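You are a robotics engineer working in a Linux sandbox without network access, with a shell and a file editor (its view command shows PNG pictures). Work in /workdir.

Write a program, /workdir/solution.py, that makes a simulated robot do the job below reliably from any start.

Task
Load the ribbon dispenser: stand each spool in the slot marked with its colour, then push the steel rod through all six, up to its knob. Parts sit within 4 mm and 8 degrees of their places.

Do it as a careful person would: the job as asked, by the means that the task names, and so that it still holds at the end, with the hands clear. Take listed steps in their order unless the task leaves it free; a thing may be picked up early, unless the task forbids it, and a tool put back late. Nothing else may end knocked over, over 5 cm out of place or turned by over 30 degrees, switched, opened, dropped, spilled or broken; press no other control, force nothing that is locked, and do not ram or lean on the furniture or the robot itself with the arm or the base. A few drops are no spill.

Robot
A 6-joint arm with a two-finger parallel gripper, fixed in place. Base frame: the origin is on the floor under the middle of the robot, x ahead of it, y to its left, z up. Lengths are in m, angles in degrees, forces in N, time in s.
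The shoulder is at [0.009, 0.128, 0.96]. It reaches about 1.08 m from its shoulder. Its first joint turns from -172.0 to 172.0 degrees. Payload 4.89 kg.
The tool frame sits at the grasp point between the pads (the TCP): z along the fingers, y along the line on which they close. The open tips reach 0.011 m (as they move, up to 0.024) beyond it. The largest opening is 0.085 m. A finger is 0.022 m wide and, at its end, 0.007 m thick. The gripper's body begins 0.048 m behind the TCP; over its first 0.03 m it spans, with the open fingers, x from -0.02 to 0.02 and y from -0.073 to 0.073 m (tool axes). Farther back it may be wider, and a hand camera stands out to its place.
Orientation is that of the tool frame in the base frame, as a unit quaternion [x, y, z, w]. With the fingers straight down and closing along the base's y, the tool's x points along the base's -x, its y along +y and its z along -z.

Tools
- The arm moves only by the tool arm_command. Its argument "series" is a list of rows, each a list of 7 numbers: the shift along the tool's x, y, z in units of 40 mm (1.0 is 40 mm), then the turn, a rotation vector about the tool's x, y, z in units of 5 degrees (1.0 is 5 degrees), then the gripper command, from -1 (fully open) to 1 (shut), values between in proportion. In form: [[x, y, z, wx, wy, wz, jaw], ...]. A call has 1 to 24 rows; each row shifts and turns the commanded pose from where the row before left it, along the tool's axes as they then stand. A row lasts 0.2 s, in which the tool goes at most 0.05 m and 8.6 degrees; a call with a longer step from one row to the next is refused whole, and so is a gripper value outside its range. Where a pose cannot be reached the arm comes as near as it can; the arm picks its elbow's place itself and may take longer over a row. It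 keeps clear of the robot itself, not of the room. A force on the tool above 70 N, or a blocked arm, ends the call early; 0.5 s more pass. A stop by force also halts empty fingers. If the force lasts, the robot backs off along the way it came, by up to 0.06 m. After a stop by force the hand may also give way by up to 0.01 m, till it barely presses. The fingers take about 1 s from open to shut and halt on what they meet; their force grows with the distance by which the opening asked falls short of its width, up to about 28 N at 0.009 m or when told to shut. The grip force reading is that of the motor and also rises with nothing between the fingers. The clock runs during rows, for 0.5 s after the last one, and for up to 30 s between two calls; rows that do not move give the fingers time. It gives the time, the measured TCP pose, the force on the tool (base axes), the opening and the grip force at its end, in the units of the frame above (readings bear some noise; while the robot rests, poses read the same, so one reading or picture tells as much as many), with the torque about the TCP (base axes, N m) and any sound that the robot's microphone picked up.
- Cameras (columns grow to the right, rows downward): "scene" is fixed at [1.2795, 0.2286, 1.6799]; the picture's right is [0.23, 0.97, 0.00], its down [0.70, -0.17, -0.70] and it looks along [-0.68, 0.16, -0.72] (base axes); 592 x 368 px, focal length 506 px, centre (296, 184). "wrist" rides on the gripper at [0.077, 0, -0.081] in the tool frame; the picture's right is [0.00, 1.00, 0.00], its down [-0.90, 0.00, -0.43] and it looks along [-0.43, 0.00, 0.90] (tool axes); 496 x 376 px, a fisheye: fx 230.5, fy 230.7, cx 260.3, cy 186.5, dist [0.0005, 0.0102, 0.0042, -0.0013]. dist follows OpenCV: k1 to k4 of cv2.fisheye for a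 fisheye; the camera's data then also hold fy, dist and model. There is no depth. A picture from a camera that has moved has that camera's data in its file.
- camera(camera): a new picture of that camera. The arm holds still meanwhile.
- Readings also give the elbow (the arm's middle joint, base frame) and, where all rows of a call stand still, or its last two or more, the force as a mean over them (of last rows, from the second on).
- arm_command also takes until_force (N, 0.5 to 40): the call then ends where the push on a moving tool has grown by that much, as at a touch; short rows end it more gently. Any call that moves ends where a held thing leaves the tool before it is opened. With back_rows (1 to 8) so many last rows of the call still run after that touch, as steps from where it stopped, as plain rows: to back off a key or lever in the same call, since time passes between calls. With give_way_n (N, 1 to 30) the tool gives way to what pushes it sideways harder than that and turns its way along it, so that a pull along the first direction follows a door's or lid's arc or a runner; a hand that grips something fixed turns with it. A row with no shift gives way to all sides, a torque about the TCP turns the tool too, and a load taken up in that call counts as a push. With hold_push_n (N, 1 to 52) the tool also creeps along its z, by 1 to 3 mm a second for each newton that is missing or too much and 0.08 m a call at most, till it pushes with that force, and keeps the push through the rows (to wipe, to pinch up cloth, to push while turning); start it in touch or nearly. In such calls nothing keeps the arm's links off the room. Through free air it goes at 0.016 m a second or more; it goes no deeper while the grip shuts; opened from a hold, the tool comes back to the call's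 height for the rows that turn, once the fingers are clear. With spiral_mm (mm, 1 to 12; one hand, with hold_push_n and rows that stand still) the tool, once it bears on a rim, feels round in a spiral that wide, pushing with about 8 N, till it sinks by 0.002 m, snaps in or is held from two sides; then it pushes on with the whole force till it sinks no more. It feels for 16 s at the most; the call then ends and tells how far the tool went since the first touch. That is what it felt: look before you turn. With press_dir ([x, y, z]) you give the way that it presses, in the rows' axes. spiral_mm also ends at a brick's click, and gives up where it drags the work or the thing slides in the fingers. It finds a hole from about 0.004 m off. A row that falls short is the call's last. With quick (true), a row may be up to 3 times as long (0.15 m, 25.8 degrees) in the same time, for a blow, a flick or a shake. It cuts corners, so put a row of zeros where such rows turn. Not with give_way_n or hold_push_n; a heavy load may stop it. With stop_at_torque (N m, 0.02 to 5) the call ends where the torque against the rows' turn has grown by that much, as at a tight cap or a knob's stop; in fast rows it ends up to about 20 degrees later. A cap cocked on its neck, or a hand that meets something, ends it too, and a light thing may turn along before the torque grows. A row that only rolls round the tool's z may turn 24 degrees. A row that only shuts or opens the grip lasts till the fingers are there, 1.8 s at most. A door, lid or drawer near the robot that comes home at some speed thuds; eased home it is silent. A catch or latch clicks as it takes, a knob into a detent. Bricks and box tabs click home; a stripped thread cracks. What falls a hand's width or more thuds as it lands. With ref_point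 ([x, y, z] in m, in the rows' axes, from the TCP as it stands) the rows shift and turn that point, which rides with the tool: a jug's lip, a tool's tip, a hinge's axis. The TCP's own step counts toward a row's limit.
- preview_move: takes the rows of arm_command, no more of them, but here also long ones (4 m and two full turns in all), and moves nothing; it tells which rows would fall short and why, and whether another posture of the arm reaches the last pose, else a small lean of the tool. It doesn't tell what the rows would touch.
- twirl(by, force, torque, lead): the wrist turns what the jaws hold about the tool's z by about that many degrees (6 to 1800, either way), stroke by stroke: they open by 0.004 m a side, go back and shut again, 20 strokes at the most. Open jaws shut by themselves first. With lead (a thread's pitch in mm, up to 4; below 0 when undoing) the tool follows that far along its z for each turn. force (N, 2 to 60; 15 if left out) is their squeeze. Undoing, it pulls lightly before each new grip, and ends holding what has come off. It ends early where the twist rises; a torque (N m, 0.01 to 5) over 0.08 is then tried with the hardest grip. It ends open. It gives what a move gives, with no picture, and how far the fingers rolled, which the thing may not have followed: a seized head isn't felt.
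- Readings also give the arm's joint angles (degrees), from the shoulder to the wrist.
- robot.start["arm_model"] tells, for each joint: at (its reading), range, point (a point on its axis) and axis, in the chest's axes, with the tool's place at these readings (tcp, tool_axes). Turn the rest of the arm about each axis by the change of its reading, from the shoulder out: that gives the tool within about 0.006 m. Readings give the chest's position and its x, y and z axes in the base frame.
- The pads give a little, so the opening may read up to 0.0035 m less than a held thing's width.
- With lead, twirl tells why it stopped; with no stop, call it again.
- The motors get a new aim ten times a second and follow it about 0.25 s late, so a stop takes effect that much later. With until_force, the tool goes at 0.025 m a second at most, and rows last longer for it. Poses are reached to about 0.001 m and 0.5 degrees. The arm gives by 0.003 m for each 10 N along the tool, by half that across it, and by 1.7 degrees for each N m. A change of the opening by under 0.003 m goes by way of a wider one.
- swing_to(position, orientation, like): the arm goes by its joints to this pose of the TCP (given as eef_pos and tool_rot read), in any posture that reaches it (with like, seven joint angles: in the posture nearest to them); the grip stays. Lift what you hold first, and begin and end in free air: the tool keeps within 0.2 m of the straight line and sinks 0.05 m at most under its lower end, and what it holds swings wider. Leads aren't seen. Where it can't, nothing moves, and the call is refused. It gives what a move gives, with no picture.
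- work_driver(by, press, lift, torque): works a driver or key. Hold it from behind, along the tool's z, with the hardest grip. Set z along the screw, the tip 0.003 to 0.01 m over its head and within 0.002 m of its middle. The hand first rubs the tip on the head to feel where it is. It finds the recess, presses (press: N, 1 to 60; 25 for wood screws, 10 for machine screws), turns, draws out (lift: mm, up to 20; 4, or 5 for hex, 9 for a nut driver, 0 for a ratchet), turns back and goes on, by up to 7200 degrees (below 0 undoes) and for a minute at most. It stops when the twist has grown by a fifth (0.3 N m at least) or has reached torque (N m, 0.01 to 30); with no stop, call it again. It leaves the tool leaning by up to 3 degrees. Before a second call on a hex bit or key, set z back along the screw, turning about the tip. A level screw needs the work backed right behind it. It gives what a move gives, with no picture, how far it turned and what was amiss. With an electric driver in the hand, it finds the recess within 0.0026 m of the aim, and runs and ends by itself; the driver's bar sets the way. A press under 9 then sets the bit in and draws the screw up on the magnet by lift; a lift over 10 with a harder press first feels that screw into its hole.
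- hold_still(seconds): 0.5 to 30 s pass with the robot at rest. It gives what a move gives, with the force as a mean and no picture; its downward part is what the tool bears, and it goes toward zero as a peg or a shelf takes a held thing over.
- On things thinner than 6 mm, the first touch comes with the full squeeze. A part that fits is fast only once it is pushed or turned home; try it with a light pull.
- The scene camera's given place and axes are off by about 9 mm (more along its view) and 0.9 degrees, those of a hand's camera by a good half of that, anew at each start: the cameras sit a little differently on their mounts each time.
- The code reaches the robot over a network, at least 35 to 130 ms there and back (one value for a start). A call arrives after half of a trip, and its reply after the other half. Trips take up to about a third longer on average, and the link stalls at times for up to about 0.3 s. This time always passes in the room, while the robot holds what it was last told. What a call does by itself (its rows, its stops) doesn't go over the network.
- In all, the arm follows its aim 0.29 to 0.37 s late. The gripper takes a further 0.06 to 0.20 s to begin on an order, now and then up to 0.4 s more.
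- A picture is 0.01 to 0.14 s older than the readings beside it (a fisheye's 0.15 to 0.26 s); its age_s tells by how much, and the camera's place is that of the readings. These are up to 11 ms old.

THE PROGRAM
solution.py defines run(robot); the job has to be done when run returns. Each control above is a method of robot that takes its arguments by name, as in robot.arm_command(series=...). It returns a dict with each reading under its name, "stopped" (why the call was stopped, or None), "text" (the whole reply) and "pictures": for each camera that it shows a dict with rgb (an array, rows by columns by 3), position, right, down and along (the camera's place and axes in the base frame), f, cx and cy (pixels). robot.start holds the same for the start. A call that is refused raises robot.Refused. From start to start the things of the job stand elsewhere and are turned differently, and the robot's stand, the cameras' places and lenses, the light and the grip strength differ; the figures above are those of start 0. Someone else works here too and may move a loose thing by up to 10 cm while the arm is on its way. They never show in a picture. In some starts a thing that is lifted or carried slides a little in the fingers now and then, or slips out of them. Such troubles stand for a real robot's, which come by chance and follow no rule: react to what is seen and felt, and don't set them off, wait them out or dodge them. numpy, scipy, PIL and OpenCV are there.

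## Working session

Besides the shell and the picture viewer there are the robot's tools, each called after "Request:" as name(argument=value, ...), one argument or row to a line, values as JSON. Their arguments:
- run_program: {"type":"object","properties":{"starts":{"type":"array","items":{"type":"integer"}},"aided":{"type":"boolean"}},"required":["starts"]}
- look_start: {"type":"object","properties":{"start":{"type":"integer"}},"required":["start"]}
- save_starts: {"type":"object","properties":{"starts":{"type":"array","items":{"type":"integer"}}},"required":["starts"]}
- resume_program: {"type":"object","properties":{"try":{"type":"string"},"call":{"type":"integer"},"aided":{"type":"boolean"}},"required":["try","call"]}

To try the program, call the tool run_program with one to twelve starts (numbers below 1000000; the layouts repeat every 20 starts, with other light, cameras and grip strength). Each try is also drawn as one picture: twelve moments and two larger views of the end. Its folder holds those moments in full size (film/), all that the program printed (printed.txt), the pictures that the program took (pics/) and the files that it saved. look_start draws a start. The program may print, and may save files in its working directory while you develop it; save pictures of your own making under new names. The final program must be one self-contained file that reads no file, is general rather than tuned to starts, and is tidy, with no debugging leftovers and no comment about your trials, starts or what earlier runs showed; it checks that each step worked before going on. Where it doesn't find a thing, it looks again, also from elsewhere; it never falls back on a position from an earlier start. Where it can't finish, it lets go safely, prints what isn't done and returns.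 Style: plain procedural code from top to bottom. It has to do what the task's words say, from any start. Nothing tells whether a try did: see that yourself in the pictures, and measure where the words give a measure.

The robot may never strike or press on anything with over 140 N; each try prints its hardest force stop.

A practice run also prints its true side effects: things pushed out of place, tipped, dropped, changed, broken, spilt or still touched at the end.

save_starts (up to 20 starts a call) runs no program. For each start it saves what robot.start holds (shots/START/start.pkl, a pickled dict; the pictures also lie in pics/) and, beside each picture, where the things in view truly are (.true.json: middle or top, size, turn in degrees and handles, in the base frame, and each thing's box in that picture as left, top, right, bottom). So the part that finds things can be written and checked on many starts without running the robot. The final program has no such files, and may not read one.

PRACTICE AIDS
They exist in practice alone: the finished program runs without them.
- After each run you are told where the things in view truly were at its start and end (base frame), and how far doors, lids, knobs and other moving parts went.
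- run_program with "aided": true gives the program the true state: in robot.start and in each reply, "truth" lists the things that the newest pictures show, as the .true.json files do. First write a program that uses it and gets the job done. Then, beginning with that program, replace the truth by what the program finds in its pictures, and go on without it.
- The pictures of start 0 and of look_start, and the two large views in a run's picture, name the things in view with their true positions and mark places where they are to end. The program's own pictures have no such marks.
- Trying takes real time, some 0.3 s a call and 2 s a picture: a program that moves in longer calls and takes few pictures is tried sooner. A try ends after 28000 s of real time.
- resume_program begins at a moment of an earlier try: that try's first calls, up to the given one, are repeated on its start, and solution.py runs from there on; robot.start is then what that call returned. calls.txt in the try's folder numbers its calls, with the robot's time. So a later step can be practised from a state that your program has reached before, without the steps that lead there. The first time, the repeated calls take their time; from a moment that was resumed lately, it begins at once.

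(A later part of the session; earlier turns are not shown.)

```bash
cd /workdir; cat src/1_head.py src/2_*.py
```

```text
"""Load the ribbon dispenser: six spools into their marked slots, then the rod through them.

Things are located by fitting simple solid models to the wrist camera's pictures.
A pose is (origin, axes); the x axis of each thing runs along the rod's direction.
"""
import cv2
import numpy as np
from scipy.optimize import least_squares, linear_sum_assignment
from scipy.spatial.transform import Rotation

UP = np.array([0.0, 0.0, 1.0])
COLOURS = ("red", "gold", "green", "pink", "blue", "white")

# Hue, tolerance of the hue, least and greatest saturation.
TINTS = {
    "red": (357, 16, 0.55, 2.0), "gold": (44.5, 10, 0.45, 2.0), "green": (135, 26, 0.38, 2.0),
    "pink": (342, 20, 0.20, 0.58), "blue": (228, 20, 0.40, 2.0), "wood": (25.5, 11, 0.28, 2.0),
    "table": (186, 30, 0.115, 0.45),
}
TABLE_RGB = np.array([0.845, 1.06, 1.095], np.float32)

# Sizes of the things, in m. The table's height is measured anew along with the camera's mount.
NOMINAL_TABLE_HEIGHT = 0.705
SLOT_PITCH = 0.026
PLATE_X = 0.0895
AXIS_HEIGHT = 0.041
SPOOL_RADIUS = 0.027
SPOOL_HALF_WIDTH = 0.010
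HOLDER_AXIS_HEIGHT = 0.031
ROD_REACH = 0.188
ROD_RADIUS = 0.004
KNOB_REACH = 0.013
KNOB_WIDTH = 0.0195
ROD_IN_REST = (np.array([0.090, 0.0, 0.020]), np.eye(3))

# How far beyond the TCP the things are held, and the TCP's height over the table on its ways.
SPOOL_DEPTH = 0.009
ROD_DEPTH = 0.014
CARRY_HEIGHT = 0.115

# Grips on a spool: the hand's tilt toward its axis, the offset along the axis, and the cost of that grip.
SPOOL_GRIPS = ((0, 0, 0), (20, 0, 2), (-20, 0, 2), (38, 0, 2), (38, -0.005, 2.25), (-38, 0, 2.5), (-38, 0.005, 2.75),
               (65, -0.005, 3), (76, -0.004, 4))

# The openings with which the fingers come to a thing and leave it.
SPOOL_OPENING = 0.069
ROD_OPENING = 0.029
SHAFT_OPENING = 0.016

# The least soundness of a fit at which a thing counts as seen.
SOUND = {"dispenser": 0.38, "holder": 0.3, "rest": 0.4, "rod": 0.35}
# The least share of its edges that a loose thing must show.
LEAST_SUPPORT = 0.62
STANDS = ("dispenser", "holder", "rest")

# The arm: upper arm and forearm together, then the offsets of the wrist and the length of the hand.
ARM_LENGTH = 0.817
WRIST_OFFSETS = (0.134, 0.100)
HAND_LENGTH = 0.242

# The wrist camera's nominal mount in the tool frame.
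CAMERA_PLACE = np.array([0.077, 0.0, -0.0815])
CAMERA_AXES = np.array([[0, 1, 0], [-0.9026, 0, -0.4305], [-0.4305, 0, 0.9026]]).T

state = {}


class Unfinished(Exception):
    """The job cannot be carried on."""


# ---------------------------------------------------------------- geometry

def turn(axis, degrees):
    return Rotation.from_euler(axis, degrees, degrees=True).as_matrix()


def unit(v):
    return v / (np.linalg.norm(v, axis=-1, keepdims=True) + 1e-12)


def ramp(value, low, high):
    return np.clip((value - low) / (high - low), 0, 1)


def wrap(degrees, middle, period):
    return (degrees - middle + period / 2) % period - period / 2 + middle


def heading(pose):
    return np.degrees(np.arctan2(pose[1][1, 0], pose[1][0, 0]))


def slope(pose):
    return np.degrees(np.arcsin(np.clip(pose[1][2, 0], -1, 1)))


def upright(direction):
    """The axes with x along this direction and y level."""
    side = unit(np.cross(UP, direction))
    return np.c_[direction, side, np.cross(direction, side)]


def point(pose, x, y, z):
    return pose[0] + pose[1] @ np.array([x, y, z], float)


def shifted(pose, x, y, z):
    return point(pose, x, y, z), pose[1]


def turned(pose, axis, degrees):
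    return pose[0], pose[1] @ turn(axis, degrees)


def raised(pose, height):
    return pose[0] + height * UP, pose[1]


def compose(outer, inner):
    return outer[0] + outer[1] @ inner[0], outer[1] @ inner[1]


def relative(outer, pose):
    return outer[1].T @ (pose[0] - outer[0]), outer[1].T @ pose[1]


def nudged(pose, change):
    """The pose shifted (m) and turned (degrees) along its own axes."""
    return compose(pose, (change[:3], Rotation.from_rotvec(change[3:6], degrees=True).as_matrix()))


def difference(pose, other):
    """The change that nudges the pose onto the other."""
    shift, axes = relative(pose, other)
    return np.r_[shift, Rotation.from_matrix(axes).as_rotvec(degrees=True)]


# ---------------------------------------------------------------- solid models

def box(tint, centre, half):
    return {"round": False, "tint": tint, "pose": (np.array(centre, float), np.eye(3)), "half": np.array(half)}


def cylinder(tint, x, half_length, radius):
    return {**box(tint, (x, 0, 0), (half_length, radius, radius)), "round": True}


def placed(solids, pose, tint=None):
    return [{**s, "pose": compose(pose, s["pose"]), "tint": tint or s["tint"]} for s in solids]


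def slot_x(slot):
    return (slot - 2.5) * SLOT_PITCH


def dispenser_model(labels=()):
    """Origin on the table; the labels lie on the -y side, the entry hole at the +x end."""
    solids = [box("wood", (side * (PLATE_X - 0.0043), 0, 0.028), (0.0043, 0.034, 0.028)) for side in (-1, 1)]
    solids.append(box("wood", (0, 0, 0.0128), (0.081, 0.0339, 0.0128)))
    solids.append(box("white" if labels else "label", (0, -0.0303, 0.0129), (0.0782, 0.0037, 0.0129)))
    for slot, colour in enumerate(labels):
        if colour != "white":
            solids.append(box(colour, (slot_x(slot), -0.0302, 0.0259), (0.0111, 0.0032, 0.0001)))
            solids.append(box(colour, (slot_x(slot), -0.0341, 0.016), (0.0111, 0.0001, 0.006)))
    return solids


def spool_model(colour):
    solids = [cylinder("white", side * 0.0093, 0.0007, SPOOL_RADIUS) for side in (-1, 1)]
    solids += [cylinder(colour, 0, 0.0086, 0.0255), cylinder("bore", 0, 0.01015, 0.007)]
    if colour == "white":
        return solids + [cylinder("white face", side * 0.01, 0.00005, SPOOL_RADIUS) for side in (-1, 1)]
    return solids + [cylinder(colour, 0, 0.01005, 0.0237), cylinder("white", 0, 0.0101, 0.0112)]


def holder_model():
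    return [box("grey", (0, 0, 0.0075), (0.080, 0.034, 0.0075))]


def rest_model():
    posts = [box("wood", (x, y, 0.011), (0.006, 0.0047, 0.011)) for x in (-0.053, 0.053) for y in (-0.0092, 0.0092)]
    return [box("wood", (0, 0, 0.004), (0.060, 0.014, 0.004))] + posts


def spool_hull():
    return [cylinder("hidden", 0, SPOOL_HALF_WIDTH + 0.002, SPOOL_RADIUS + 0.001)]


def knob_model():
    return [cylinder("black", -0.002, 0.010, 0.0098), cylinder("black", 0.009, 0.001, 0.006)]


def rod_model():
    """Origin where the knob is gripped; the tip points along -x."""
    return [cylinder("grey", -0.097, 0.085, ROD_RADIUS), cylinder("grey", -0.185, 0.003, 0.0022)] + knob_model()


def tip_reach(gap):
    """How far the finger tips stand beyond the TCP at this opening."""
    return np.interp(gap, (0, 0.02, 0.04, 0.054, 0.07, 0.085), (0.024, 0.0235, 0.0215, 0.0185, 0.0155, 0.011))


def hand_model(gap):
    tip = tip_reach(gap)
    solids = [box("hidden", (0, 0, -0.063), (0.02, 0.073, 0.015))]
    for side in (-1, 1):
        solids.append(box("hidden", (0, side * (gap / 2 + 0.004), tip - 0.019), (0.012, 0.005, 0.02)))
        solids.append(box("hidden", (0, side * (gap / 2 + 0.015), tip - 0.055), (0.018, 0.022, 0.02)))
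    return solids


def cast(origin, rays, solids):
    """For each ray, the distance to the first solid and that solid's tint."""
    nearest = np.full(len(rays), np.inf)
    index = np.full(len(rays), len(solids))
    for i, solid in enumerate(solids):
        centre, axes = solid["pose"]
        o, d, half = (origin - centre) @ axes, rays @ axes + 1e-12, solid["half"]
        a, b = (-half - o) / d, (half - o) / d
        enter, leave = np.minimum(a, b).max(1), np.maximum(a, b).min(1)
        if solid["round"]:
            square = d[:, 1] ** 2 + d[:, 2] ** 2
            middle = -(d[:, 1:] @ o[1:]) / square
            span = np.sqrt(np.maximum(middle ** 2 - (o[1:] @ o[1:] - half[1] ** 2) / square, 0))
            enter, leave = np.maximum(enter, middle - span), np.minimum(leave, middle + span)
        hit = (enter < leave) & (enter > 0) & (enter < nearest)
        nearest[hit], index[hit] = enter[hit], i
    return nearest, np.array([s["tint"] for s in solids] + ["table"])[index]


def distances(points, solids):
    """For each point, about how far it is from the nearest solid; below 0 inside one."""
    nearest = np.full(len(points), np.inf)
    for solid in solids:
        local = np.abs((points - solid["pose"][0]) @ solid["pose"][1])
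        if solid["round"]:
            local[:, 1] = np.hypot(local[:, 1], local[:, 2])
        nearest = np.minimum(nearest, (local - solid["half"]).max(1))
    return nearest


def outline(solid, eye, spacing):
    """Points and tangents along a solid's edges and its contour as seen from the eye."""
    centre, axes = solid["pose"]
    half = solid["half"]
    points, tangents, lines = [], [], []
    if solid["round"]:
        angle = np.linspace(0, 2 * np.pi, max(8, int(2 * np.pi * half[1] / spacing)), endpoint=False)
        for side in (-1, 1):
            points.append(np.c_[np.full_like(angle, side), np.cos(angle), np.sin(angle)] * half)
            tangents.append(np.c_[0 * angle, -np.sin(angle), np.cos(angle)])
            o = (eye - centre) @ axes
            graze = np.arctan2(o[2], o[1]) + side * np.arccos(min(1, half[1] / (np.hypot(o[1], o[2]) + 1e-9)))
            lines.append((0, np.array([0, np.cos(graze), np.sin(graze)])))
    else:
        lines = [(k, np.roll([0, a, b], k)) for k in range(3) for a in (-1, 1) for b in (-1, 1) if half[k] > 0.001]
    for k, middle in lines:
        count = max(2, int(2 * half[k] / spacing))
        along = (np.arange(count) + 0.5) / count * 2 - 1
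        points.append((middle + along[:, None] * np.eye(3)[k]) * half)
        tangents.append(np.tile(np.eye(3)[k], (count, 1)))
    return centre + np.vstack(points) @ axes.T, np.vstack(tangents) @ axes.T


# ---------------------------------------------------------------- pictures

def balanced(rgb):
    """The picture without the colour casts of camera and lamps, as told by the table: the greenest pale surface."""
    shares = (rgb + 1) / (rgb.mean(-1, keepdims=True) + 1)
    pale = (rgb.mean(-1) > 35) & (rgb.max(-1) < 250) & (np.abs(shares - TABLE_RGB) < (0.22, 0.12, 0.22)).all(-1)
    if pale.sum() < 5000:
        return rgb
    table = pale & (np.abs(shares[..., 1] - np.percentile(shares[pale, 1], 90)) < 0.03)
    sums = np.dstack([shares * table[..., None], table])
    sums = cv2.blur(cv2.blur(sums, (61, 61)), (61, 61)) + 0.05 * sums.mean((0, 1)) + 1e-6
    return rgb * TABLE_RGB * sums[..., 3:] / sums[..., :3]


def tint_maps(rgb):
    """For each tint, how well each pixel matches it, from 0 to 1."""
    hue, saturation, value = cv2.split(cv2.cvtColor((rgb + 3) / 258, cv2.COLOR_RGB2HSV))
    maps = {}
    for name, (middle, width, least, most) in TINTS.items():
        maps[name] = (ramp(np.abs(wrap(hue - middle, 0, 360)), 1.25 * width, 0.75 * width)
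                      * ramp(saturation, 0.75 * least, 1.25 * least) * ramp(saturation, most + 0.08, most - 0.08))
    weight = cv2.blur(maps["table"], (121, 121)) + 0.01
    overall = (value * maps["table"]).sum() / (maps["table"].sum() + 1)
    shade = value * weight / (cv2.blur(value * maps["table"], (121, 121)) + 0.01 * overall + 1e-6)
    grey = ramp(saturation, 0.30, 0.18) * (1 - maps["table"])
    maps["black"] = ramp(shade, 0.55, 0.3) * ramp(saturation, 0.45, 0.3)
    maps["white"] = maps["white face"] = grey * ramp(shade, 0.45, 1.0)
    maps["grey"] = grey * ramp(shade, 0.2, 0.4)
    maps["table"] = maps["table"] * ramp(shade, 0.2, 0.4)
    maps["label"] = np.minimum(sum(maps[colour] for colour in COLOURS if colour != "white"), 1)
    maps["bore"] = 0 * grey
    return {name: image.astype(np.float32) for name, image in maps.items()}


def make_view(picture, reading):
    axes = np.array([picture["right"], picture["down"], picture["along"]]).T @ CAMERA_AXES.T
    rgb = balanced(cv2.GaussianBlur(picture["rgb"].astype(np.float32), (0, 0), 0.7))
    light = cv2.GaussianBlur(100 * (picture["rgb"].astype(np.float32) / 100) ** 2.2, (0, 0), 0.7)
    return {"rgb": rgb, "light": light, "maps": tint_maps(rgb), "gap": reading["finger_gap"],
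            "tool": (np.array(reading["eef_pos"]), Rotation.from_matrix(axes).as_matrix()),
            "focal": np.array([picture["f"], picture["fy"]]),
            "centre": np.array([picture["cx"], picture["cy"]]), "dist": np.array(picture["dist"])}


def camera_pose(view, mount=None):
    return compose(view["tool"], nudged((CAMERA_PLACE, CAMERA_AXES), state["mount"] if mount is None else mount))


def project(view, points, mount=None):
    eye, axes = camera_pose(view, mount)
    local = (points - eye) @ axes
    radius = np.hypot(local[..., 0], local[..., 1]) + 1e-12
    angle = np.minimum(np.arctan2(radius, local[..., 2]), 1.6)
    bent = angle * np.polyval([*view["dist"][::-1], 1], angle ** 2)
    return view["centre"] + view["focal"] * local[..., :2] * (bent / radius)[..., None]


def in_frame(view, pixels):
    size = np.array(view["rgb"].shape[1::-1])
    inside = ((pixels > 2) & (pixels < size - 3)).all(-1)
    return inside & (np.linalg.norm((pixels - view["centre"]) / view["focal"], axis=-1) < 1.08)


def sample(image, pixels):
    """The image's values at a two-dimensional array of pixels."""
    return cv2.remap(image, pixels.astype(np.float32), None, cv2.INTER_LINEAR)


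def visible(view, points, others=()):
    eye = camera_pose(view)[0]
    depth, _ = cast(eye, unit(points - eye), placed(hand_model(view["gap"]), view["tool"]) + list(others))
    return in_frame(view, project(view, points)) & (depth > np.linalg.norm(points - eye, axis=1) - 0.001)


def borders(view, solids, others, offsets, spacing=4):
    """Where the view should show one tint next to another, so many pixels to either side of an edge.

    Gives the points on the edges, the steps to one side, and the tints on that side and the other.
    """
    eye = camera_pose(view)[0]
    pixel = np.linalg.norm(solids[0]["pose"][0] - eye) / view["focal"][0]
    points, tangents = map(np.vstack, zip(*[outline(s, eye, spacing * pixel) for s in solids]))
    keep = visible(view, points, solids + list(others))
    points, tangents = points[keep], tangents[keep]
    step = unit(np.cross(tangents, points - eye)) * np.linalg.norm(points - eye, axis=1)[:, None] / view["focal"][0]
    points, step = np.tile(points, (len(offsets), 1)), np.vstack([step * offset for offset in offsets])
    scene = solids + list(others) + placed(hand_model(view["gap"]), view["tool"])
    left, right = (cast(eye, unit(points + side * step - eye), scene)[1] for side in (1, -1))
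    keep = (left != right) & (left != "hidden") & (right != "hidden")
    keep &= in_frame(view, project(view, points + step)) & in_frame(view, project(view, points - step))
    return points[keep], step[keep], left[keep], right[keep]


def contrast(view, at_left, at_right, left, right):
    """How well pairs of pixels (one row for each border) show the expected tints, up to 1."""
    a, b = sample(view["rgb"], at_left), sample(view["rgb"], at_right)
    result = 0.25 * ramp(np.abs(a - b).sum(-1) / ((a + b).sum(-1) + 40), 0.01, 0.12)
    for tint in set(left) | set(right):
        sign = (left == tint).astype(float) - (right == tint)
        rows = sign != 0
        image = view["maps"][tint]
        result[rows] += 0.375 * sign[rows, None] * (sample(image, at_left[rows]) - sample(image, at_right[rows]))
    return result


def rate(views, model, pose, others=(), changes=np.zeros((1, 6)), offsets=(1.5, 3)):
    """How well the model fits the views after each of these changes of its pose."""
    turns = Rotation.from_rotvec(changes[:, 3:], degrees=True).as_matrix()
    turns = pose[1] @ turns @ pose[1].T
    shifts = pose[0] + changes[:, :3] @ pose[1].T
    total, count = np.zeros(len(changes)), 10
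    for view in views:
        found = borders(view, placed(model, pose), others, offsets)
        points, step, left, right = (part[::1 + len(found[0]) // 400] for part in found)
        if len(points):
            sides = [project(view, np.tensordot(points + side * step - pose[0], turns, (1, 2)) + shifts)
                     for side in (1, -1)]
            total += contrast(view, *sides, left, right).sum(0)
            count += len(points)
    return total / count


def search(views, model, pose, spread, others=()):
    """The best fitting pose within about this spread (m and degrees along the pose's axes), and its rating."""
    random = np.random.default_rng(0)
    for scale, count, offsets in ((1, 600, (3, 7)), (0.5, 300, (2, 5)), (0.25, 200, (1.5, 3)), (0.12, 200, (1.5, 3))):
        changes = random.uniform(-1, 1, (count, 6)) * spread * scale
        changes[0] = 0
        ratings = rate(views, model, pose, others, changes, offsets)
        pose = nudged(pose, changes[ratings.argmax()])
    return pose, ratings.max()


def match_edges(view, solids, others, reach):
    """Pairs the model's edges with edges in the picture: points, their pixels, and the edges' normals."""
    points, step, left, right = borders(view, solids, others, (0.4,), spacing=3)
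    if not len(points):
        return np.zeros((0, 3)), np.zeros((0, 2)), np.zeros((0, 2))
    pixels = project(view, points)
    normals = unit(project(view, points + step) - pixels)
    across = np.arange(-reach, reach + 0.01, 0.125)
    line, n = pixels[:, None] + across[:, None] * normals[:, None], normals[:, None]
    rise = sum(sample(view["light"], line + k * n) - sample(view["light"], line - k * n) for k in (0.3, 0.6, 0.9))
    rise = np.linalg.norm(rise, axis=-1)
    merit = rise * contrast(view, line + 1.2 * n, line - 1.2 * n, left, right)
    merit[:, 1:-1] *= (rise[:, 1:-1] >= rise[:, :-2]) & (rise[:, 1:-1] >= rise[:, 2:])
    merit[:, [0, -1]] = 0
    keep = merit.max(1) > 0.5
    return points[keep], line[np.arange(len(line)), merit.argmax(1)][keep], normals[keep]


def refine(views, model, pose, spread, others=(), reaches=(3, 2, 2)):
    """The pose that lays the model's edges on those in the views; spread says how far it may be off."""
    spread, amount = np.array(spread), np.zeros(6)
    for reach in reaches:
        current = nudged(pose, amount * spread)
        matches = [match_edges(view, placed(model, current), others, reach) for view in views]

        def errors(x):
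            origin, axes = nudged(pose, x * spread)
            return np.concatenate([0.4 * x] + [
                ((project(view, (points - current[0]) @ current[1] @ axes.T + origin) - pixels) * normals).sum(1)
                for view, (points, pixels, normals) in zip(views, matches)])

        amount = least_squares(errors, amount, loss="cauchy", f_scale=reach / 4, max_nfev=25).x
    return nudged(pose, amount * spread)


def fit_mount(views, model, poses):
    """Fits the camera's mount and one pose of the model to views that each have a pose of their own."""
    spread = np.array([0.02, 0.02, 0.02, 0, 0, 10, 0.008, 0.008, 0.008, 1, 1, 1])
    pose, amount = poses[0], np.r_[np.zeros(6), state["mount"] / spread[6:]]
    for reach in (3, 3, 2, 2):
        matches = [match_edges(view, placed(model, own), (), reach) for view, own in zip(views, poses)]

        def errors(x):
            origin, axes = nudged(pose, x[:6] * spread[:6])
            return np.concatenate([0.4 * x] + [
                ((project(view, (points - own[0]) @ own[1] @ axes.T + origin, x[6:] * spread[6:]) - pixels)
                 * normals).sum(1) for view, own, (points, pixels, normals) in zip(views, poses, matches)])

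        fit = least_squares(errors, amount, loss="soft_l1" if reach > 2 else "cauchy", f_scale=0.5, max_nfev=40)
        amount = fit.x
        state["mount"] = amount[6:] * spread[6:]
        poses = [nudged(pose, amount[:6] * spread[:6])] * len(views)
    return poses[0], np.median(np.abs(fit.fun))


def soundness(views, model, pose, others=()):
    """The poorer of the ratings of the model's lengthwise and crosswise edges."""
    sums, counts = np.zeros(2), np.full(2, 4)
    for view in views:
        points, step, left, right = borders(view, placed(model, pose), others, (1.5, 3))
        if len(points):
            values = contrast(view, *(project(view, points + s * step)[:, None] for s in (1, -1)), left, right)
            crosswise = (np.abs(unit(step) @ pose[1][:, 0]) > 0.4).astype(int)
            sums += np.bincount(crosswise, values[:, 0], 2)
            counts += np.bincount(crosswise, minlength=2)
    return (sums / counts).min()


def support(view, model, pose, others=()):
    """The share of the model's edges along which the view has an edge too, whatever its tints."""
    points, step, _, _ = borders(view, placed(model, pose), others, (1,), spacing=3)
    if not len(points):
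        return 0.0
    pixels, image = project(view, points), np.log(view["rgb"] + 10)
    normals = unit(project(view, points + step) - pixels)[:, None]
    line = pixels[:, None] + np.linspace(-1, 1, 5)[:, None] * normals
    across, along = (np.linalg.norm(sample(image, line + way) - sample(image, line - way), axis=-1)
                     for way in (normals, normals[..., ::-1] * (1, -1)))
    return (ramp(across, 0.04, 0.12) * ramp(across / (along + 1e-4), 2, 4)).max(1).sum() / (len(points) + 10)


def coverage(views, model, pose, tint, others=()):
    """How much of the model's surface of this tint shows that tint; small if little of it is in sight."""
    solids = placed(model, pose)
    body = next(solid for solid in solids if solid["tint"] == tint and solid["half"][0] > 0.005)
    points = body["pose"][0] + np.random.default_rng(2).uniform(-0.8, 0.8, (200, 3)) * body["half"] @ pose[1].T
    total, count = 0, 15
    for view in views:
        eye = camera_pose(view)[0]
        depth, tints = cast(eye, unit(points - eye), solids)
        tinted = np.char.startswith(tints, tint)
        surface = eye + unit(points - eye)[tinted] * depth[tinted, None]
        surface = surface[visible(view, surface, others)]
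        if len(surface):
            total += sample(view["maps"][tint], project(view, surface)[None]).sum()
            count += len(surface)
    return total / count


def level_grid(view, height, cell):
    """A grid of places at this height around the camera, their pixels, and which of them are in sight."""
    line = np.arange(-0.55, 0.55, cell)
    eye = camera_pose(view)[0]
    grid = np.stack(np.broadcast_arrays(eye[0] + line[:, None], eye[1] + line, height), -1)
    return grid, project(view, grid), visible(view, grid.reshape(-1, 3)).reshape(grid.shape[:2])


def patches(view, tints, height, size, count):
    """The places at this height where the view shows the clearest patches of these tints and about this size."""
    cell = 0.004
    grid, pixels, seen = level_grid(view, height, cell)
    shown = sum(sample(view["maps"][tint], pixels) for tint in tints) * seen
    disc = cv2.getStructuringElement(cv2.MORPH_ELLIPSE, (int(1.6 * size / cell) | 1,) * 2)
    wide = cv2.morphologyEx(cv2.dilate(shown, np.ones((3, 3))), cv2.MORPH_OPEN, disc)
    blurs = [cv2.GaussianBlur(np.maximum(shown - wide, 0), (0, 0), k * size / cell) for k in (0.4, 1.0)]
    on_table = ramp(cv2.blur(sample(view["maps"]["table"], pixels), (55, 55)), 0.05, 0.2)
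    strength = (blurs[0] - 0.8 * blurs[1]) * on_table
    peaks = (strength == cv2.dilate(strength, np.ones((7, 7)))) & (strength > 0.015)
    return grid[peaks][np.argsort(-strength[peaks])][:count]


def bars(view, height, count):
    """The poses at this height where the view shows the clearest grey bars of about the rod's width and length."""
    cell = 0.002
    grid, pixels, seen = level_grid(view, height, cell)
    plan = np.dstack([sample(np.log(view["rgb"] + 10), pixels), sample(view["maps"]["grey"], pixels) * seen])
    middle, found, distinct = grid.mean((0, 1)), [], []
    for yaw in range(0, 180, 2):
        places = middle + (grid - middle) @ turn("z", yaw).T
        image = sample(plan, (places - grid[0, 0])[..., 1::-1] / cell)
        ridge = ((image - np.roll(image, 2, 1)) * (image - np.roll(image, -2, 1)))[..., :3].sum(-1)
        shown = cv2.dilate(ramp(ridge, 0.002, 0.02) * image[..., 3], np.ones((1, 2)))
        strength = cv2.blur(shown, (1, 81)) - 0.8 * cv2.blur(shown, (3, 181))
        found.append((strength.max(), places.reshape(-1, 3)[strength.argmax()], turn("z", yaw)))
    for _, place, axes in sorted(found, key=lambda entry: -entry[0]):
        if all(np.linalg.norm((place - other[0]) @ axes / (0.06, 0.008, 1)) > 1 for other in distinct):
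            distinct.append((place, axes))
    return distinct[:count]


def best_fit(views, model, guesses, spread, others=()):
    """Tries the model around each guess; gives the best pose and its soundness."""
    changes = np.random.default_rng(1).uniform(-1, 1, (150, 6)) * spread
    changes[0] = 0
    rough = []
    for guess in guesses:
        ratings = rate(views, model, guess, others, changes, (2, 5))
        rough.append((ratings.max(), nudged(guess, changes[ratings.argmax()])))
    rough.sort(key=lambda entry: -entry[0])
    fits = [search(views, model, pose, 0.7 * np.array(spread), others) for _, pose in rough[:5]]
    if not fits:
        return None, 0.0
    pose = max(fits, key=lambda fit: fit[1])[0]
    return pose, soundness(views, model, pose, others)


def read_colours(view, pose, y, z):
    """The colours at six slots' places on a thing, and how clearly the faintest one but white shows."""
    votes = np.zeros((6, len(COLOURS)))
    for slot in range(6):
        points = np.array([point(pose, slot_x(slot) + x, y + dy, z)
                           for x in np.linspace(-0.005, 0.005, 5) for dy in (-0.001, 0.001)])
        pixels, seen = project(view, points)[None], visible(view, points)
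        votes[slot] = [np.mean(sample(view["maps"][colour], pixels)[0] * seen) for colour in COLOURS]
    order = linear_sum_assignment(-votes)[1]
    return [COLOURS[i] for i in order], min(votes[slot, i] for slot, i in enumerate(order) if COLOURS[i] != "white")
```

```bash
cd /workdir; cat src/3_*.py src/4_*.py
```

```text
# ---------------------------------------------------------------- the arm

def hand_axes(yaw, pitch=0.0):
    """Fingers down. The camera sits on the side opposite the yaw; a pitch above 0 leans the tips its way."""
    return turn("z", yaw) @ np.diag([-1.0, 1.0, -1.0]) @ turn("y", pitch)


def tool_pose():
    reading = state["reading"]
    return np.array(reading["eef_pos"]), Rotation.from_quat(reading["tool_rot"]).as_matrix()


def middle_yaw(position):
    """The hand's yaw at this place when the last joint is at the middle of its range."""
    return np.degrees(np.arctan2(position[1], position[0])) - 10


def hand_yaw(pose):
    return wrap(np.degrees(np.arctan2(-pose[1][0, 1], pose[1][1, 1])), middle_yaw(pose[0]), 360)


def lean_of(hand):
    return np.degrees(np.arccos(np.clip(-hand[1][2, 2], -1, 1)))


def slack(hand):
    """How much farther the arm could stretch with the hand at this pose."""
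    wrist = point(hand, 0, 0, -HAND_LENGTH) - state["base"]
    bearing = np.arctan2(wrist[1], wrist[0]) - np.arcsin(min(1, WRIST_OFFSETS[0] / np.linalg.norm(wrist[:2])))
    side = turn("z", np.degrees(bearing))[:, 1]
    forearm_end = wrist - WRIST_OFFSETS[0] * side - WRIST_OFFSETS[1] * unit(np.cross(hand[1][:, 2], side))
    return ARM_LENGTH - np.linalg.norm(forearm_end)


def at_height(position, height):
    return np.array([position[0], position[1], state["table"] + height])


def command(robot, steps, **options):
    """Runs steps (m and degrees) and keeps track of the commanded pose, about which the readings scatter."""
    jaw = float(np.clip(1 - 2 * state["opening"] / 0.085, -1, 1))
    rows = [[*map(float, step[:3] / 0.04), *map(float, step[3:] / 5), jaw] for step in steps]
    state["reading"] = robot.arm_command(series=rows, **options)
    stopped = state["reading"]["stopped"]
    for step in steps:
        state["aim"] = nudged(state["aim"], step)
    miss = difference(state["aim"], tool_pose())
    if stopped or np.linalg.norm(miss[:3]) > 0.004 or np.linalg.norm(miss[3:]) > 2:
        state.update(aim=tool_pose(), moves=1)
    elif np.any(steps):
        state["moves"] = min(state["moves"] + 1, 12)
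        state["aim"] = nudged(state["aim"], miss / state["moves"])
    return stopped


def set_opening(robot, opening):
    state["opening"] = opening
    command(robot, np.zeros((1, 6)))
    return state["reading"]["finger_gap"]


def move(robot, target, speed=0.18, **options):
    """Moves in a straight line and tells whether the move ran to its end."""
    start = state["aim"]
    shift, swing = target[0] - start[0], hand_yaw(target) - hand_yaw(start)
    lean = Rotation.from_matrix((turn("z", swing) @ start[1]).T @ target[1]).as_rotvec(degrees=True)
    count = max(1, np.linalg.norm(shift) / (0.2 * speed), np.hypot(swing, np.linalg.norm(lean)) / 7.5)
    shares = np.ones(int(np.ceil(count))) if options else np.r_[0.4, np.ones(int(count)), 0.5, 0.2, 0.07]
    steps, last = [], start
    for part in np.cumsum(shares) / shares.sum():
        pose = (start[0] + part * shift,
                turn("z", part * swing) @ start[1] @ Rotation.from_rotvec(part * lean, degrees=True).as_matrix())
        steps.append(difference(last, pose))
        last = pose
    steps += [np.zeros(6)] * 2
    stopped = any(command(robot, steps[first:first + 24], **options) for first in range(0, len(steps), 24))
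    return not stopped and np.linalg.norm(tool_pose()[0] - target[0]) < 0.01


def rise(robot, height=CARRY_HEIGHT, speed=0.12):
    position, axes = state["aim"]
    return position[2] > state["table"] + height - 0.003 or move(robot, (at_height(position, height), axes), speed)


def travel(robot, target, speed=0.18):
    """Goes up and then across to this pose, or to the place over it at carrying height."""
    place = at_height(target[0], max(target[0][2] - state["table"], CARRY_HEIGHT))
    if not rise(robot):
        return False
    start = state["aim"]
    # A hand that leans far swings out of the arm's reach, so it is turned while upright.
    if max(lean_of(start), lean_of(target)) > 35:
        for yaw in (hand_yaw(start), hand_yaw(target)):
            move(robot, (min(start[0], place, key=np.linalg.norm), hand_axes(yaw)), speed)
    return move(robot, (place, target[1]), speed)


def way_out(hand):
    """The way up that keeps to the plane between the fingers."""
    return unit(UP - hand[1][2, 1] * hand[1][:, 1])


def lower(robot, target, force=5, way=UP):
    """Comes down this way on a pose, by feel; tells how far short of it the hand ended."""
    drop = max(0.04, state["table"] + CARRY_HEIGHT - target[0][2])
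    if travel(robot, (target[0] + drop * way / way[2], target[1]), 0.12):
        move(robot, target, 0.022, until_force=force)
    return np.linalg.norm(tool_pose()[0] - target[0])


def release(robot, opening):
    """Opens the fingers and draws them off what was between them."""
    set_opening(robot, opening)
    position, axes = shifted(state["aim"], -0.004, 0, 0)
    move(robot, (position + 0.022 * way_out(state["aim"]), axes), 0.04)


def look(robot):
    return make_view(robot.camera(camera="wrist")["pictures"]["wrist"], state["reading"])


def look_at(robot, place, yaw, pitch, distance):
    """A view of a place from this distance, or from as near to there as the arm gets with ease."""
    axes = hand_axes(yaw, pitch)
    position = place - axes @ (CAMERA_PLACE + distance * CAMERA_AXES[:, 2])
    position[2] = max(position[2], state["table"] + CARRY_HEIGHT)
    position[:2] *= max(1, 0.36 / np.linalg.norm(position[:2]))
    while slack((position, axes)) < 0.02:
        position[:2] *= 0.99
    if not (travel(robot, (position, axes)) or travel(robot, (position, axes))) and state["reading"]["stopped"]:
        raise Unfinished("the arm was stopped on its way to a viewpoint")
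    return look(robot)


def hand_for(pose):
    """The hand's pose that brings the held thing to this pose."""
    return compose(pose, relative(state["held"], (np.zeros(3), np.eye(3))))


def held_pose():
    return compose(tool_pose(), state["held"])


def holds(width):
    return state["opening"] == 0 and abs(state["reading"]["finger_gap"] - width) < 0.004


def grip(robot, hand, thing, opening, width):
    """Lowers the hand and shuts it on a thing, which the fingers centre; tells whether they hold it."""
    state["opening"] = opening
    if lower(robot, hand, 5, way_out(hand)) < 0.006:
        set_opening(robot, 0)
        offset, axes = relative(tool_pose(), thing)
        state["held"] = offset * (1, 0, 1), axes
    if not holds(width):
        state["failed grips"].append(hand)
        release(robot, opening)
    return holds(width)


# ---------------------------------------------------------------- finding the things

def seat_pose(colour):
    return shifted(state["dispenser"], slot_x(state["labels"].index(colour)), 0, AXIS_HEIGHT)


def holder_place(x):
    return np.array([x, 0, HOLDER_AXIS_HEIGHT]), np.eye(3)


def stocked_holder(stock):
    return holder_model() + [s for colour, x in stock for s in placed(spool_model(colour), holder_place(x))]


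def stand_model(name):
    """The model of the dispenser, the spools' holder or the rod's rest, with what is known to be on it."""
    if name == "dispenser":
        return dispenser_model(state["labels"]) + [
            s for colour in state["loaded"]
            for s in placed(spool_model(colour), relative(state["dispenser"], seat_pose(colour)))]
    if name == "holder":
        return stocked_holder(state["stock"].items() if "stock" in state else [("label", slot_x(i)) for i in range(6)])
    return rest_model() + (placed(rod_model(), ROD_IN_REST) if state["rod at rest"] else [])


def scenery():
    """The solids of all three stands where they were last seen."""
    return [solid for name in STANDS for solid in placed(stand_model(name), state[name])]


def overviews(robot, middle):
    """Views from high over this place, then from around it."""
    for dx, dy, yaw in ((0, 0, 90), (0.12, 0.08, 60), (-0.12, 0.08, 110), (0, -0.12, 90), (0.3, 0, 0), (0, 0.2, 90)):
        yield look_at(robot, at_height(middle + (dx, dy, 0), 0), yaw, 15, 0.38)


def landmarks(name):
    """The patches that give a stand away: their tints, size, height and possible places along the stand."""
    if name == "dispenser":
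        return [(("wood", "label"), 0.09, 0.03, (-0.03, 0, 0.03))]
    if name == "rest":
        return [(("wood",), 0.05, 0.015, (-0.03, 0, 0.03)), (("black",), 0.025, 0.02, (0.088,))]
    if "stock" not in state:
        return [(("blue",), 0.035, 0.05, [slot_x(slot) for slot in range(3)])]
    return [((colour,), 0.035, 0.05, (x,)) for colour, x in state["stock"].items()][:3]


def spot_stand(view, name):
    """The rough pose of a stand if this view shows it."""
    guesses = [(at_height(place - x * turn("z", yaw)[:, 0], 0), turn("z", yaw))
               for tints, size, height, offsets in landmarks(name)
               for place in patches(view, tints, state["table"] + height, size, 6 if "wood" in tints else 3)
               for x in offsets for yaw in range(0, 360, 20)]
    guesses = [guess for guess in guesses
               if visible(view, np.array([point(guess, x, 0, 0.02) for x in (-0.04, 0, 0.04)])).all()]
    pose, sound = best_fit([view], stand_model(name), guesses, (0.016, 0.016, state["doubt"], 0, 0, 11))
    return pose if sound > SOUND[name] else None


def find_stand(robot, name, middle):
    for view in overviews(robot, middle):
        pose = spot_stand(view, name)
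        if pose is not None:
            state[name] = pose
            return
    raise Unfinished(f"the {name} was not found")


def follow_stand(view, name, others=()):
    """Updates a stand's pose from a close view; tells whether it is still about where it was."""
    model = stand_model(name)
    pose = at_height(state[name][0], 0), state[name][1]
    pose, _ = search([view], model, pose, (0.014, 0.014, 0, 0, 0, 6), others)
    pose = refine([view], model, pose, (0.003, 0.003, 0, 0, 0, 2), others)
    if soundness([view], model, pose, others) < SOUND[name]:
        return False
    change = difference(state[name], pose)
    slight = np.linalg.norm(change[:3]) < 0.002 and abs(change[5]) < 1
    state[name] = nudged(state[name], 0.35 * change) if slight else pose
    return True


def inspect_stand(robot, name, swing=0):
    """Looks closely at a stand, after searching for it if it is not where it was."""
    for yaw in (swing, swing, 45, 90 - swing):
        pose = state[name]
        view = look_at(robot, at_height(pose[0], 0.03), wrap(heading(pose), 20, 180) + yaw, 15, 0.21)
        if follow_stand(view, name):
            return view
        find_stand(robot, name, pose[0])
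    raise Unfinished(f"the {name} could not be made out")


def work_area(robot):
    """The middle of the part of the table that the scene camera shows within the arm's reach."""
    scene = robot.start["pictures"]["scene"]
    table = tint_maps(balanced(cv2.GaussianBlur(scene["rgb"].astype(np.float32), (0, 0), 1)))["table"]
    rows, columns = np.indices(table.shape).reshape(2, -1, 1)
    rays = (columns - scene["cx"]) * scene["right"] + (rows - scene["cy"]) * scene["down"]
    rays = rays / scene["f"] + scene["along"]
    places = scene["position"] + rays * (state["table"] - scene["position"][2]) / np.minimum(rays[:, 2:], -0.01)
    near = np.linalg.norm(places - state["base"], axis=1) < 0.95
    return np.average(places, 0, (table.ravel() + 0.001) * near + 1e-9)


def survey(robot):
    """Finds the three stands: first any of them, then the others from there."""
    for view in overviews(robot, work_area(robot)):
        state.update({name: spot_stand(view, name) for name in STANDS})
        found = [state[name][0] for name in STANDS if state[name]]
        if found:
            break
    else:
        raise Unfinished("the things of the job were not found")
    for name in STANDS:
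        if not state[name]:
            find_stand(robot, name, np.mean(found, axis=0))


def study_dispenser(robot):
    """Reads the labels and measures the dispenser's pose, the table's height and the camera's mount."""
    middle, yaw = at_height(state["dispenser"][0], 0.03), wrap(heading(state["dispenser"]), 20, 180)
    views = [look_at(robot, middle, yaw + 90, 25, 0.19)]
    guesses = [nudged(state["dispenser"], np.array([0, 0, 0, 0, 0, flip])) for flip in (0, 180)]
    pose, _ = best_fit(views, dispenser_model(), guesses, (0.02, 0.02, 0.015, 0, 0, 6))
    pose = refine(views, dispenser_model(), pose, (0.01, 0.01, 0.01, 0, 0, 5))
    labels, clearness = read_colours(views[0], pose, -0.030, 0.026)
    if clearness < 0.3:
        return False
    model = dispenser_model(labels)
    views += [look_at(robot, point(pose, x, y, 0.03), yaw + swing, pitch, 0.18) for x, y, swing, pitch in (
        (0, 0, 150, 0), (0.09, 0, 90, -12), (-0.09, 0, 90, 5), (0, 0, 0, 25), (0, 0.08, -30, 0), (0, -0.08, 0, 0))]
    fits = [search([view], model, pose, (0.018, 0.018, 0.008, 0, 0, 3)) for view in views]
    if min(rating for _, rating in fits) < 0.45:
        return False
    poses = [refine([view], model, fit[0], (0.01, 0.01, 0.01, 0, 0, 3)) for view, fit in zip(views, fits)]
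    pose, scatter = fit_mount(views, model, poses)
    if scatter > 0.8 or min(soundness([view], model, pose) for view in views) < SOUND["dispenser"]:
        state["mount"] = np.zeros(6)
        return False
    state.update(dispenser=pose, labels=labels, table=pose[0][2], doubt=0)
    return True


def study_holder(robot):
    """Reads which spool stands where in the holder."""
    view = inspect_stand(robot, "holder")
    colours, clearness = read_colours(view, state["holder"], 0, HOLDER_AXIS_HEIGHT + 0.0255)
    if clearness < 0.3:
        return False
    state["stock"] = {colour: slot_x(slot) for slot, colour in enumerate(colours)}
    return True


def lookalikes(name, view, pose):
    """Poses of the rod or a spool at various heights and attitudes that the view would show where it shows this one."""
    ray = unit(pose[0] - camera_pose(view)[0])
    if name == "rod":
        level = unit(pose[1][:, 0] - ray * pose[1][2, 0] / ray[2])
        attitudes = [upright(unit(level + dip * ray)) for dip in (-0.35, 0, 0.45)]
    else:
        attitudes = [turn("z", yaw) @ turn("y", tilt) for tilt, yaws in
                     ((90, [0]), (0, range(0, 180, 30)), (45, range(0, 360, 45))) for yaw in yaws]
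    return [(pose[0] + ray * (state["table"] + height - pose[0][2]) / ray[2], axes)
            for height in (0.012, 0.03, 0.05, 0.07) for axes in [pose[1]] + attitudes]


def hints(name, view):
    """Groups of poses that the rod or the spool of a colour may have: one for each likely spot of the view."""
    if name == "rod":
        ends = [shifted(turned(bar, "z", end), 0.085, 0, 0)
                for bar in bars(view, state["table"] + 0.02, 10) for end in (0, 180)]
        knobs = [search([view], knob_model(), end, np.array([0.04, 0.003, 0, 0, 0, 0])) for end in ends]
        return [lookalikes(name, view, knob) for knob, _ in sorted(knobs, key=lambda entry: -entry[1])[:8]]
    return [lookalikes(name, view, (place, np.eye(3)))
            for place in patches(view, (name,), state["table"] + 0.03, 0.045, 10)]


def fit_loose(name, views, guesses, latitude=1.0):
    """The pose near these guesses at which the rod or a spool fits the views best, and the merit of that fit."""
    if name == "rod":
        model, tint, spread = rod_model(), "black", latitude * np.array([0.008, 0.006, 0.012, 0, 12, 5])
        full_cover, full_rating = 0.2, 0.5
    else:
        model, tint, spread = spool_model(name), name, latitude * np.array([0.011, 0.011, 0.011, 0, 22, 20])
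        full_cover, full_rating = 0.45, 0.25
    guesses, others = [guess for guess in guesses if visible(views[0], guess[0][None])[0]], scenery()
    if not guesses:
        return None, 0
    pose, _ = best_fit(views, model, guesses, spread, others)
    pose = refine(views, model, search(views, model, pose, spread / 3, others)[0], spread / 3, others)
    if pose[0][2] < state["table"] + 0.005 - 0.015 * (len(views) == 1):
        return None, 0
    return pose, (min(support(view, model, pose, others) for view in views)
                  * ramp(coverage(views, model, pose, tint, others), 0.45 * full_cover, full_cover)
                  * ramp(rate(views, model, pose, others)[0], full_rating - 0.2, full_rating))


def find_loose(robot, name, likely):
    """The pose of the rod or of the spool of a colour, however it lies, and the two views that show it.

    It is sought at the likely poses and wherever something like it shows, beginning under the hand.
    """
    for view in overviews(robot, tool_pose()[0]):
        leads = [fit_loose(name, [view], [pose], 0.2) for pose in likely]
        leads += [fit_loose(name, [view], guesses) for guesses in hints(name, view)]
        for lead, merit in sorted(leads, key=lambda entry: -entry[1])[:3]:
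            if merit < LEAST_SUPPORT / 2:
                break
            views = [look_at(robot, point(lead, -0.05 * (name == "rod"), 0, 0), yaw, 0, 0.22) for yaw in (110, 0)]
            fits = fit_loose(name, views, [lead], 0.2), fit_loose(name, views, [lead] + lookalikes(name, view, lead))
            pose, merit = max(fits, key=lambda entry: entry[1])
            if merit > LEAST_SUPPORT:
                return pose, views
    raise Unfinished("the rod was not found" if name == "rod" else f"the {name} spool was not found")


def bareness(views, points):
    """How surely the views show bare table under each of these points, from 0 to 1."""
    ground = points * (1, 1, 0) + state["table"] * UP
    pixels = [project(view, ground) for view in views]
    return np.max([sample(cv2.erode(view["maps"]["table"], np.ones((11, 11))), at[None])[0] * in_frame(view, at)
                   for view, at in zip(views, pixels)], axis=0)


def choose_hand(options, opening, views):
    """Of options (cost, the hand's pose, ...), the cheapest one that leaves the hand room and has not failed."""
    bulk = [box("hidden", (0, 0, -0.15), (0.04, 0.045, 0.07)), box("hidden", (0.07, 0, -0.095), (0.035, 0.025, 0.025))]
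    hull = np.vstack([outline(solid, UP, 0.009)[0] for solid in hand_model(opening)]
                     + [outline(solid, UP, 0.025)[0] for solid in bulk])
    solids, best = scenery(), (np.inf, None)
    for option in sorted(options, key=lambda entry: entry[0]):
        cost, hand = option[:2]
        if cost >= best[0]:
            break
        points = hand[0] + hull @ hand[1].T
        heights = points[:, 2] - state["table"]
        room = min(heights.min() + 0.003, distances(np.vstack([points, points + 0.02 * way_out(hand)]), solids).min())
        cost += 1000 * max(0, 0.002 - room) + 1000 * max(0, 0.012 - slack(raised(hand, 0.07)))
        cost += 0.1 * max(0, abs(hand_yaw(hand) - middle_yaw(hand[0])) - 150)
        cost += sum(3 for failed in state["failed grips"]
                    if np.linalg.norm(difference(failed, hand) / np.repeat((0.02, 25), 3)) < 1)
        unknown = (1 - bareness(views, points)) * (distances(points - heights[:, None] * UP, solids) > 0.012)
        risks = unknown * ramp(heights, 0.075, 0.045) * (np.linalg.norm(points - hand[0], axis=1) > 0.055)
        cost += 5 * risks.max() + 0.02 * risks.sum()
        if cost < best[0]:
            best = cost, option
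    return best[1][1:]
```

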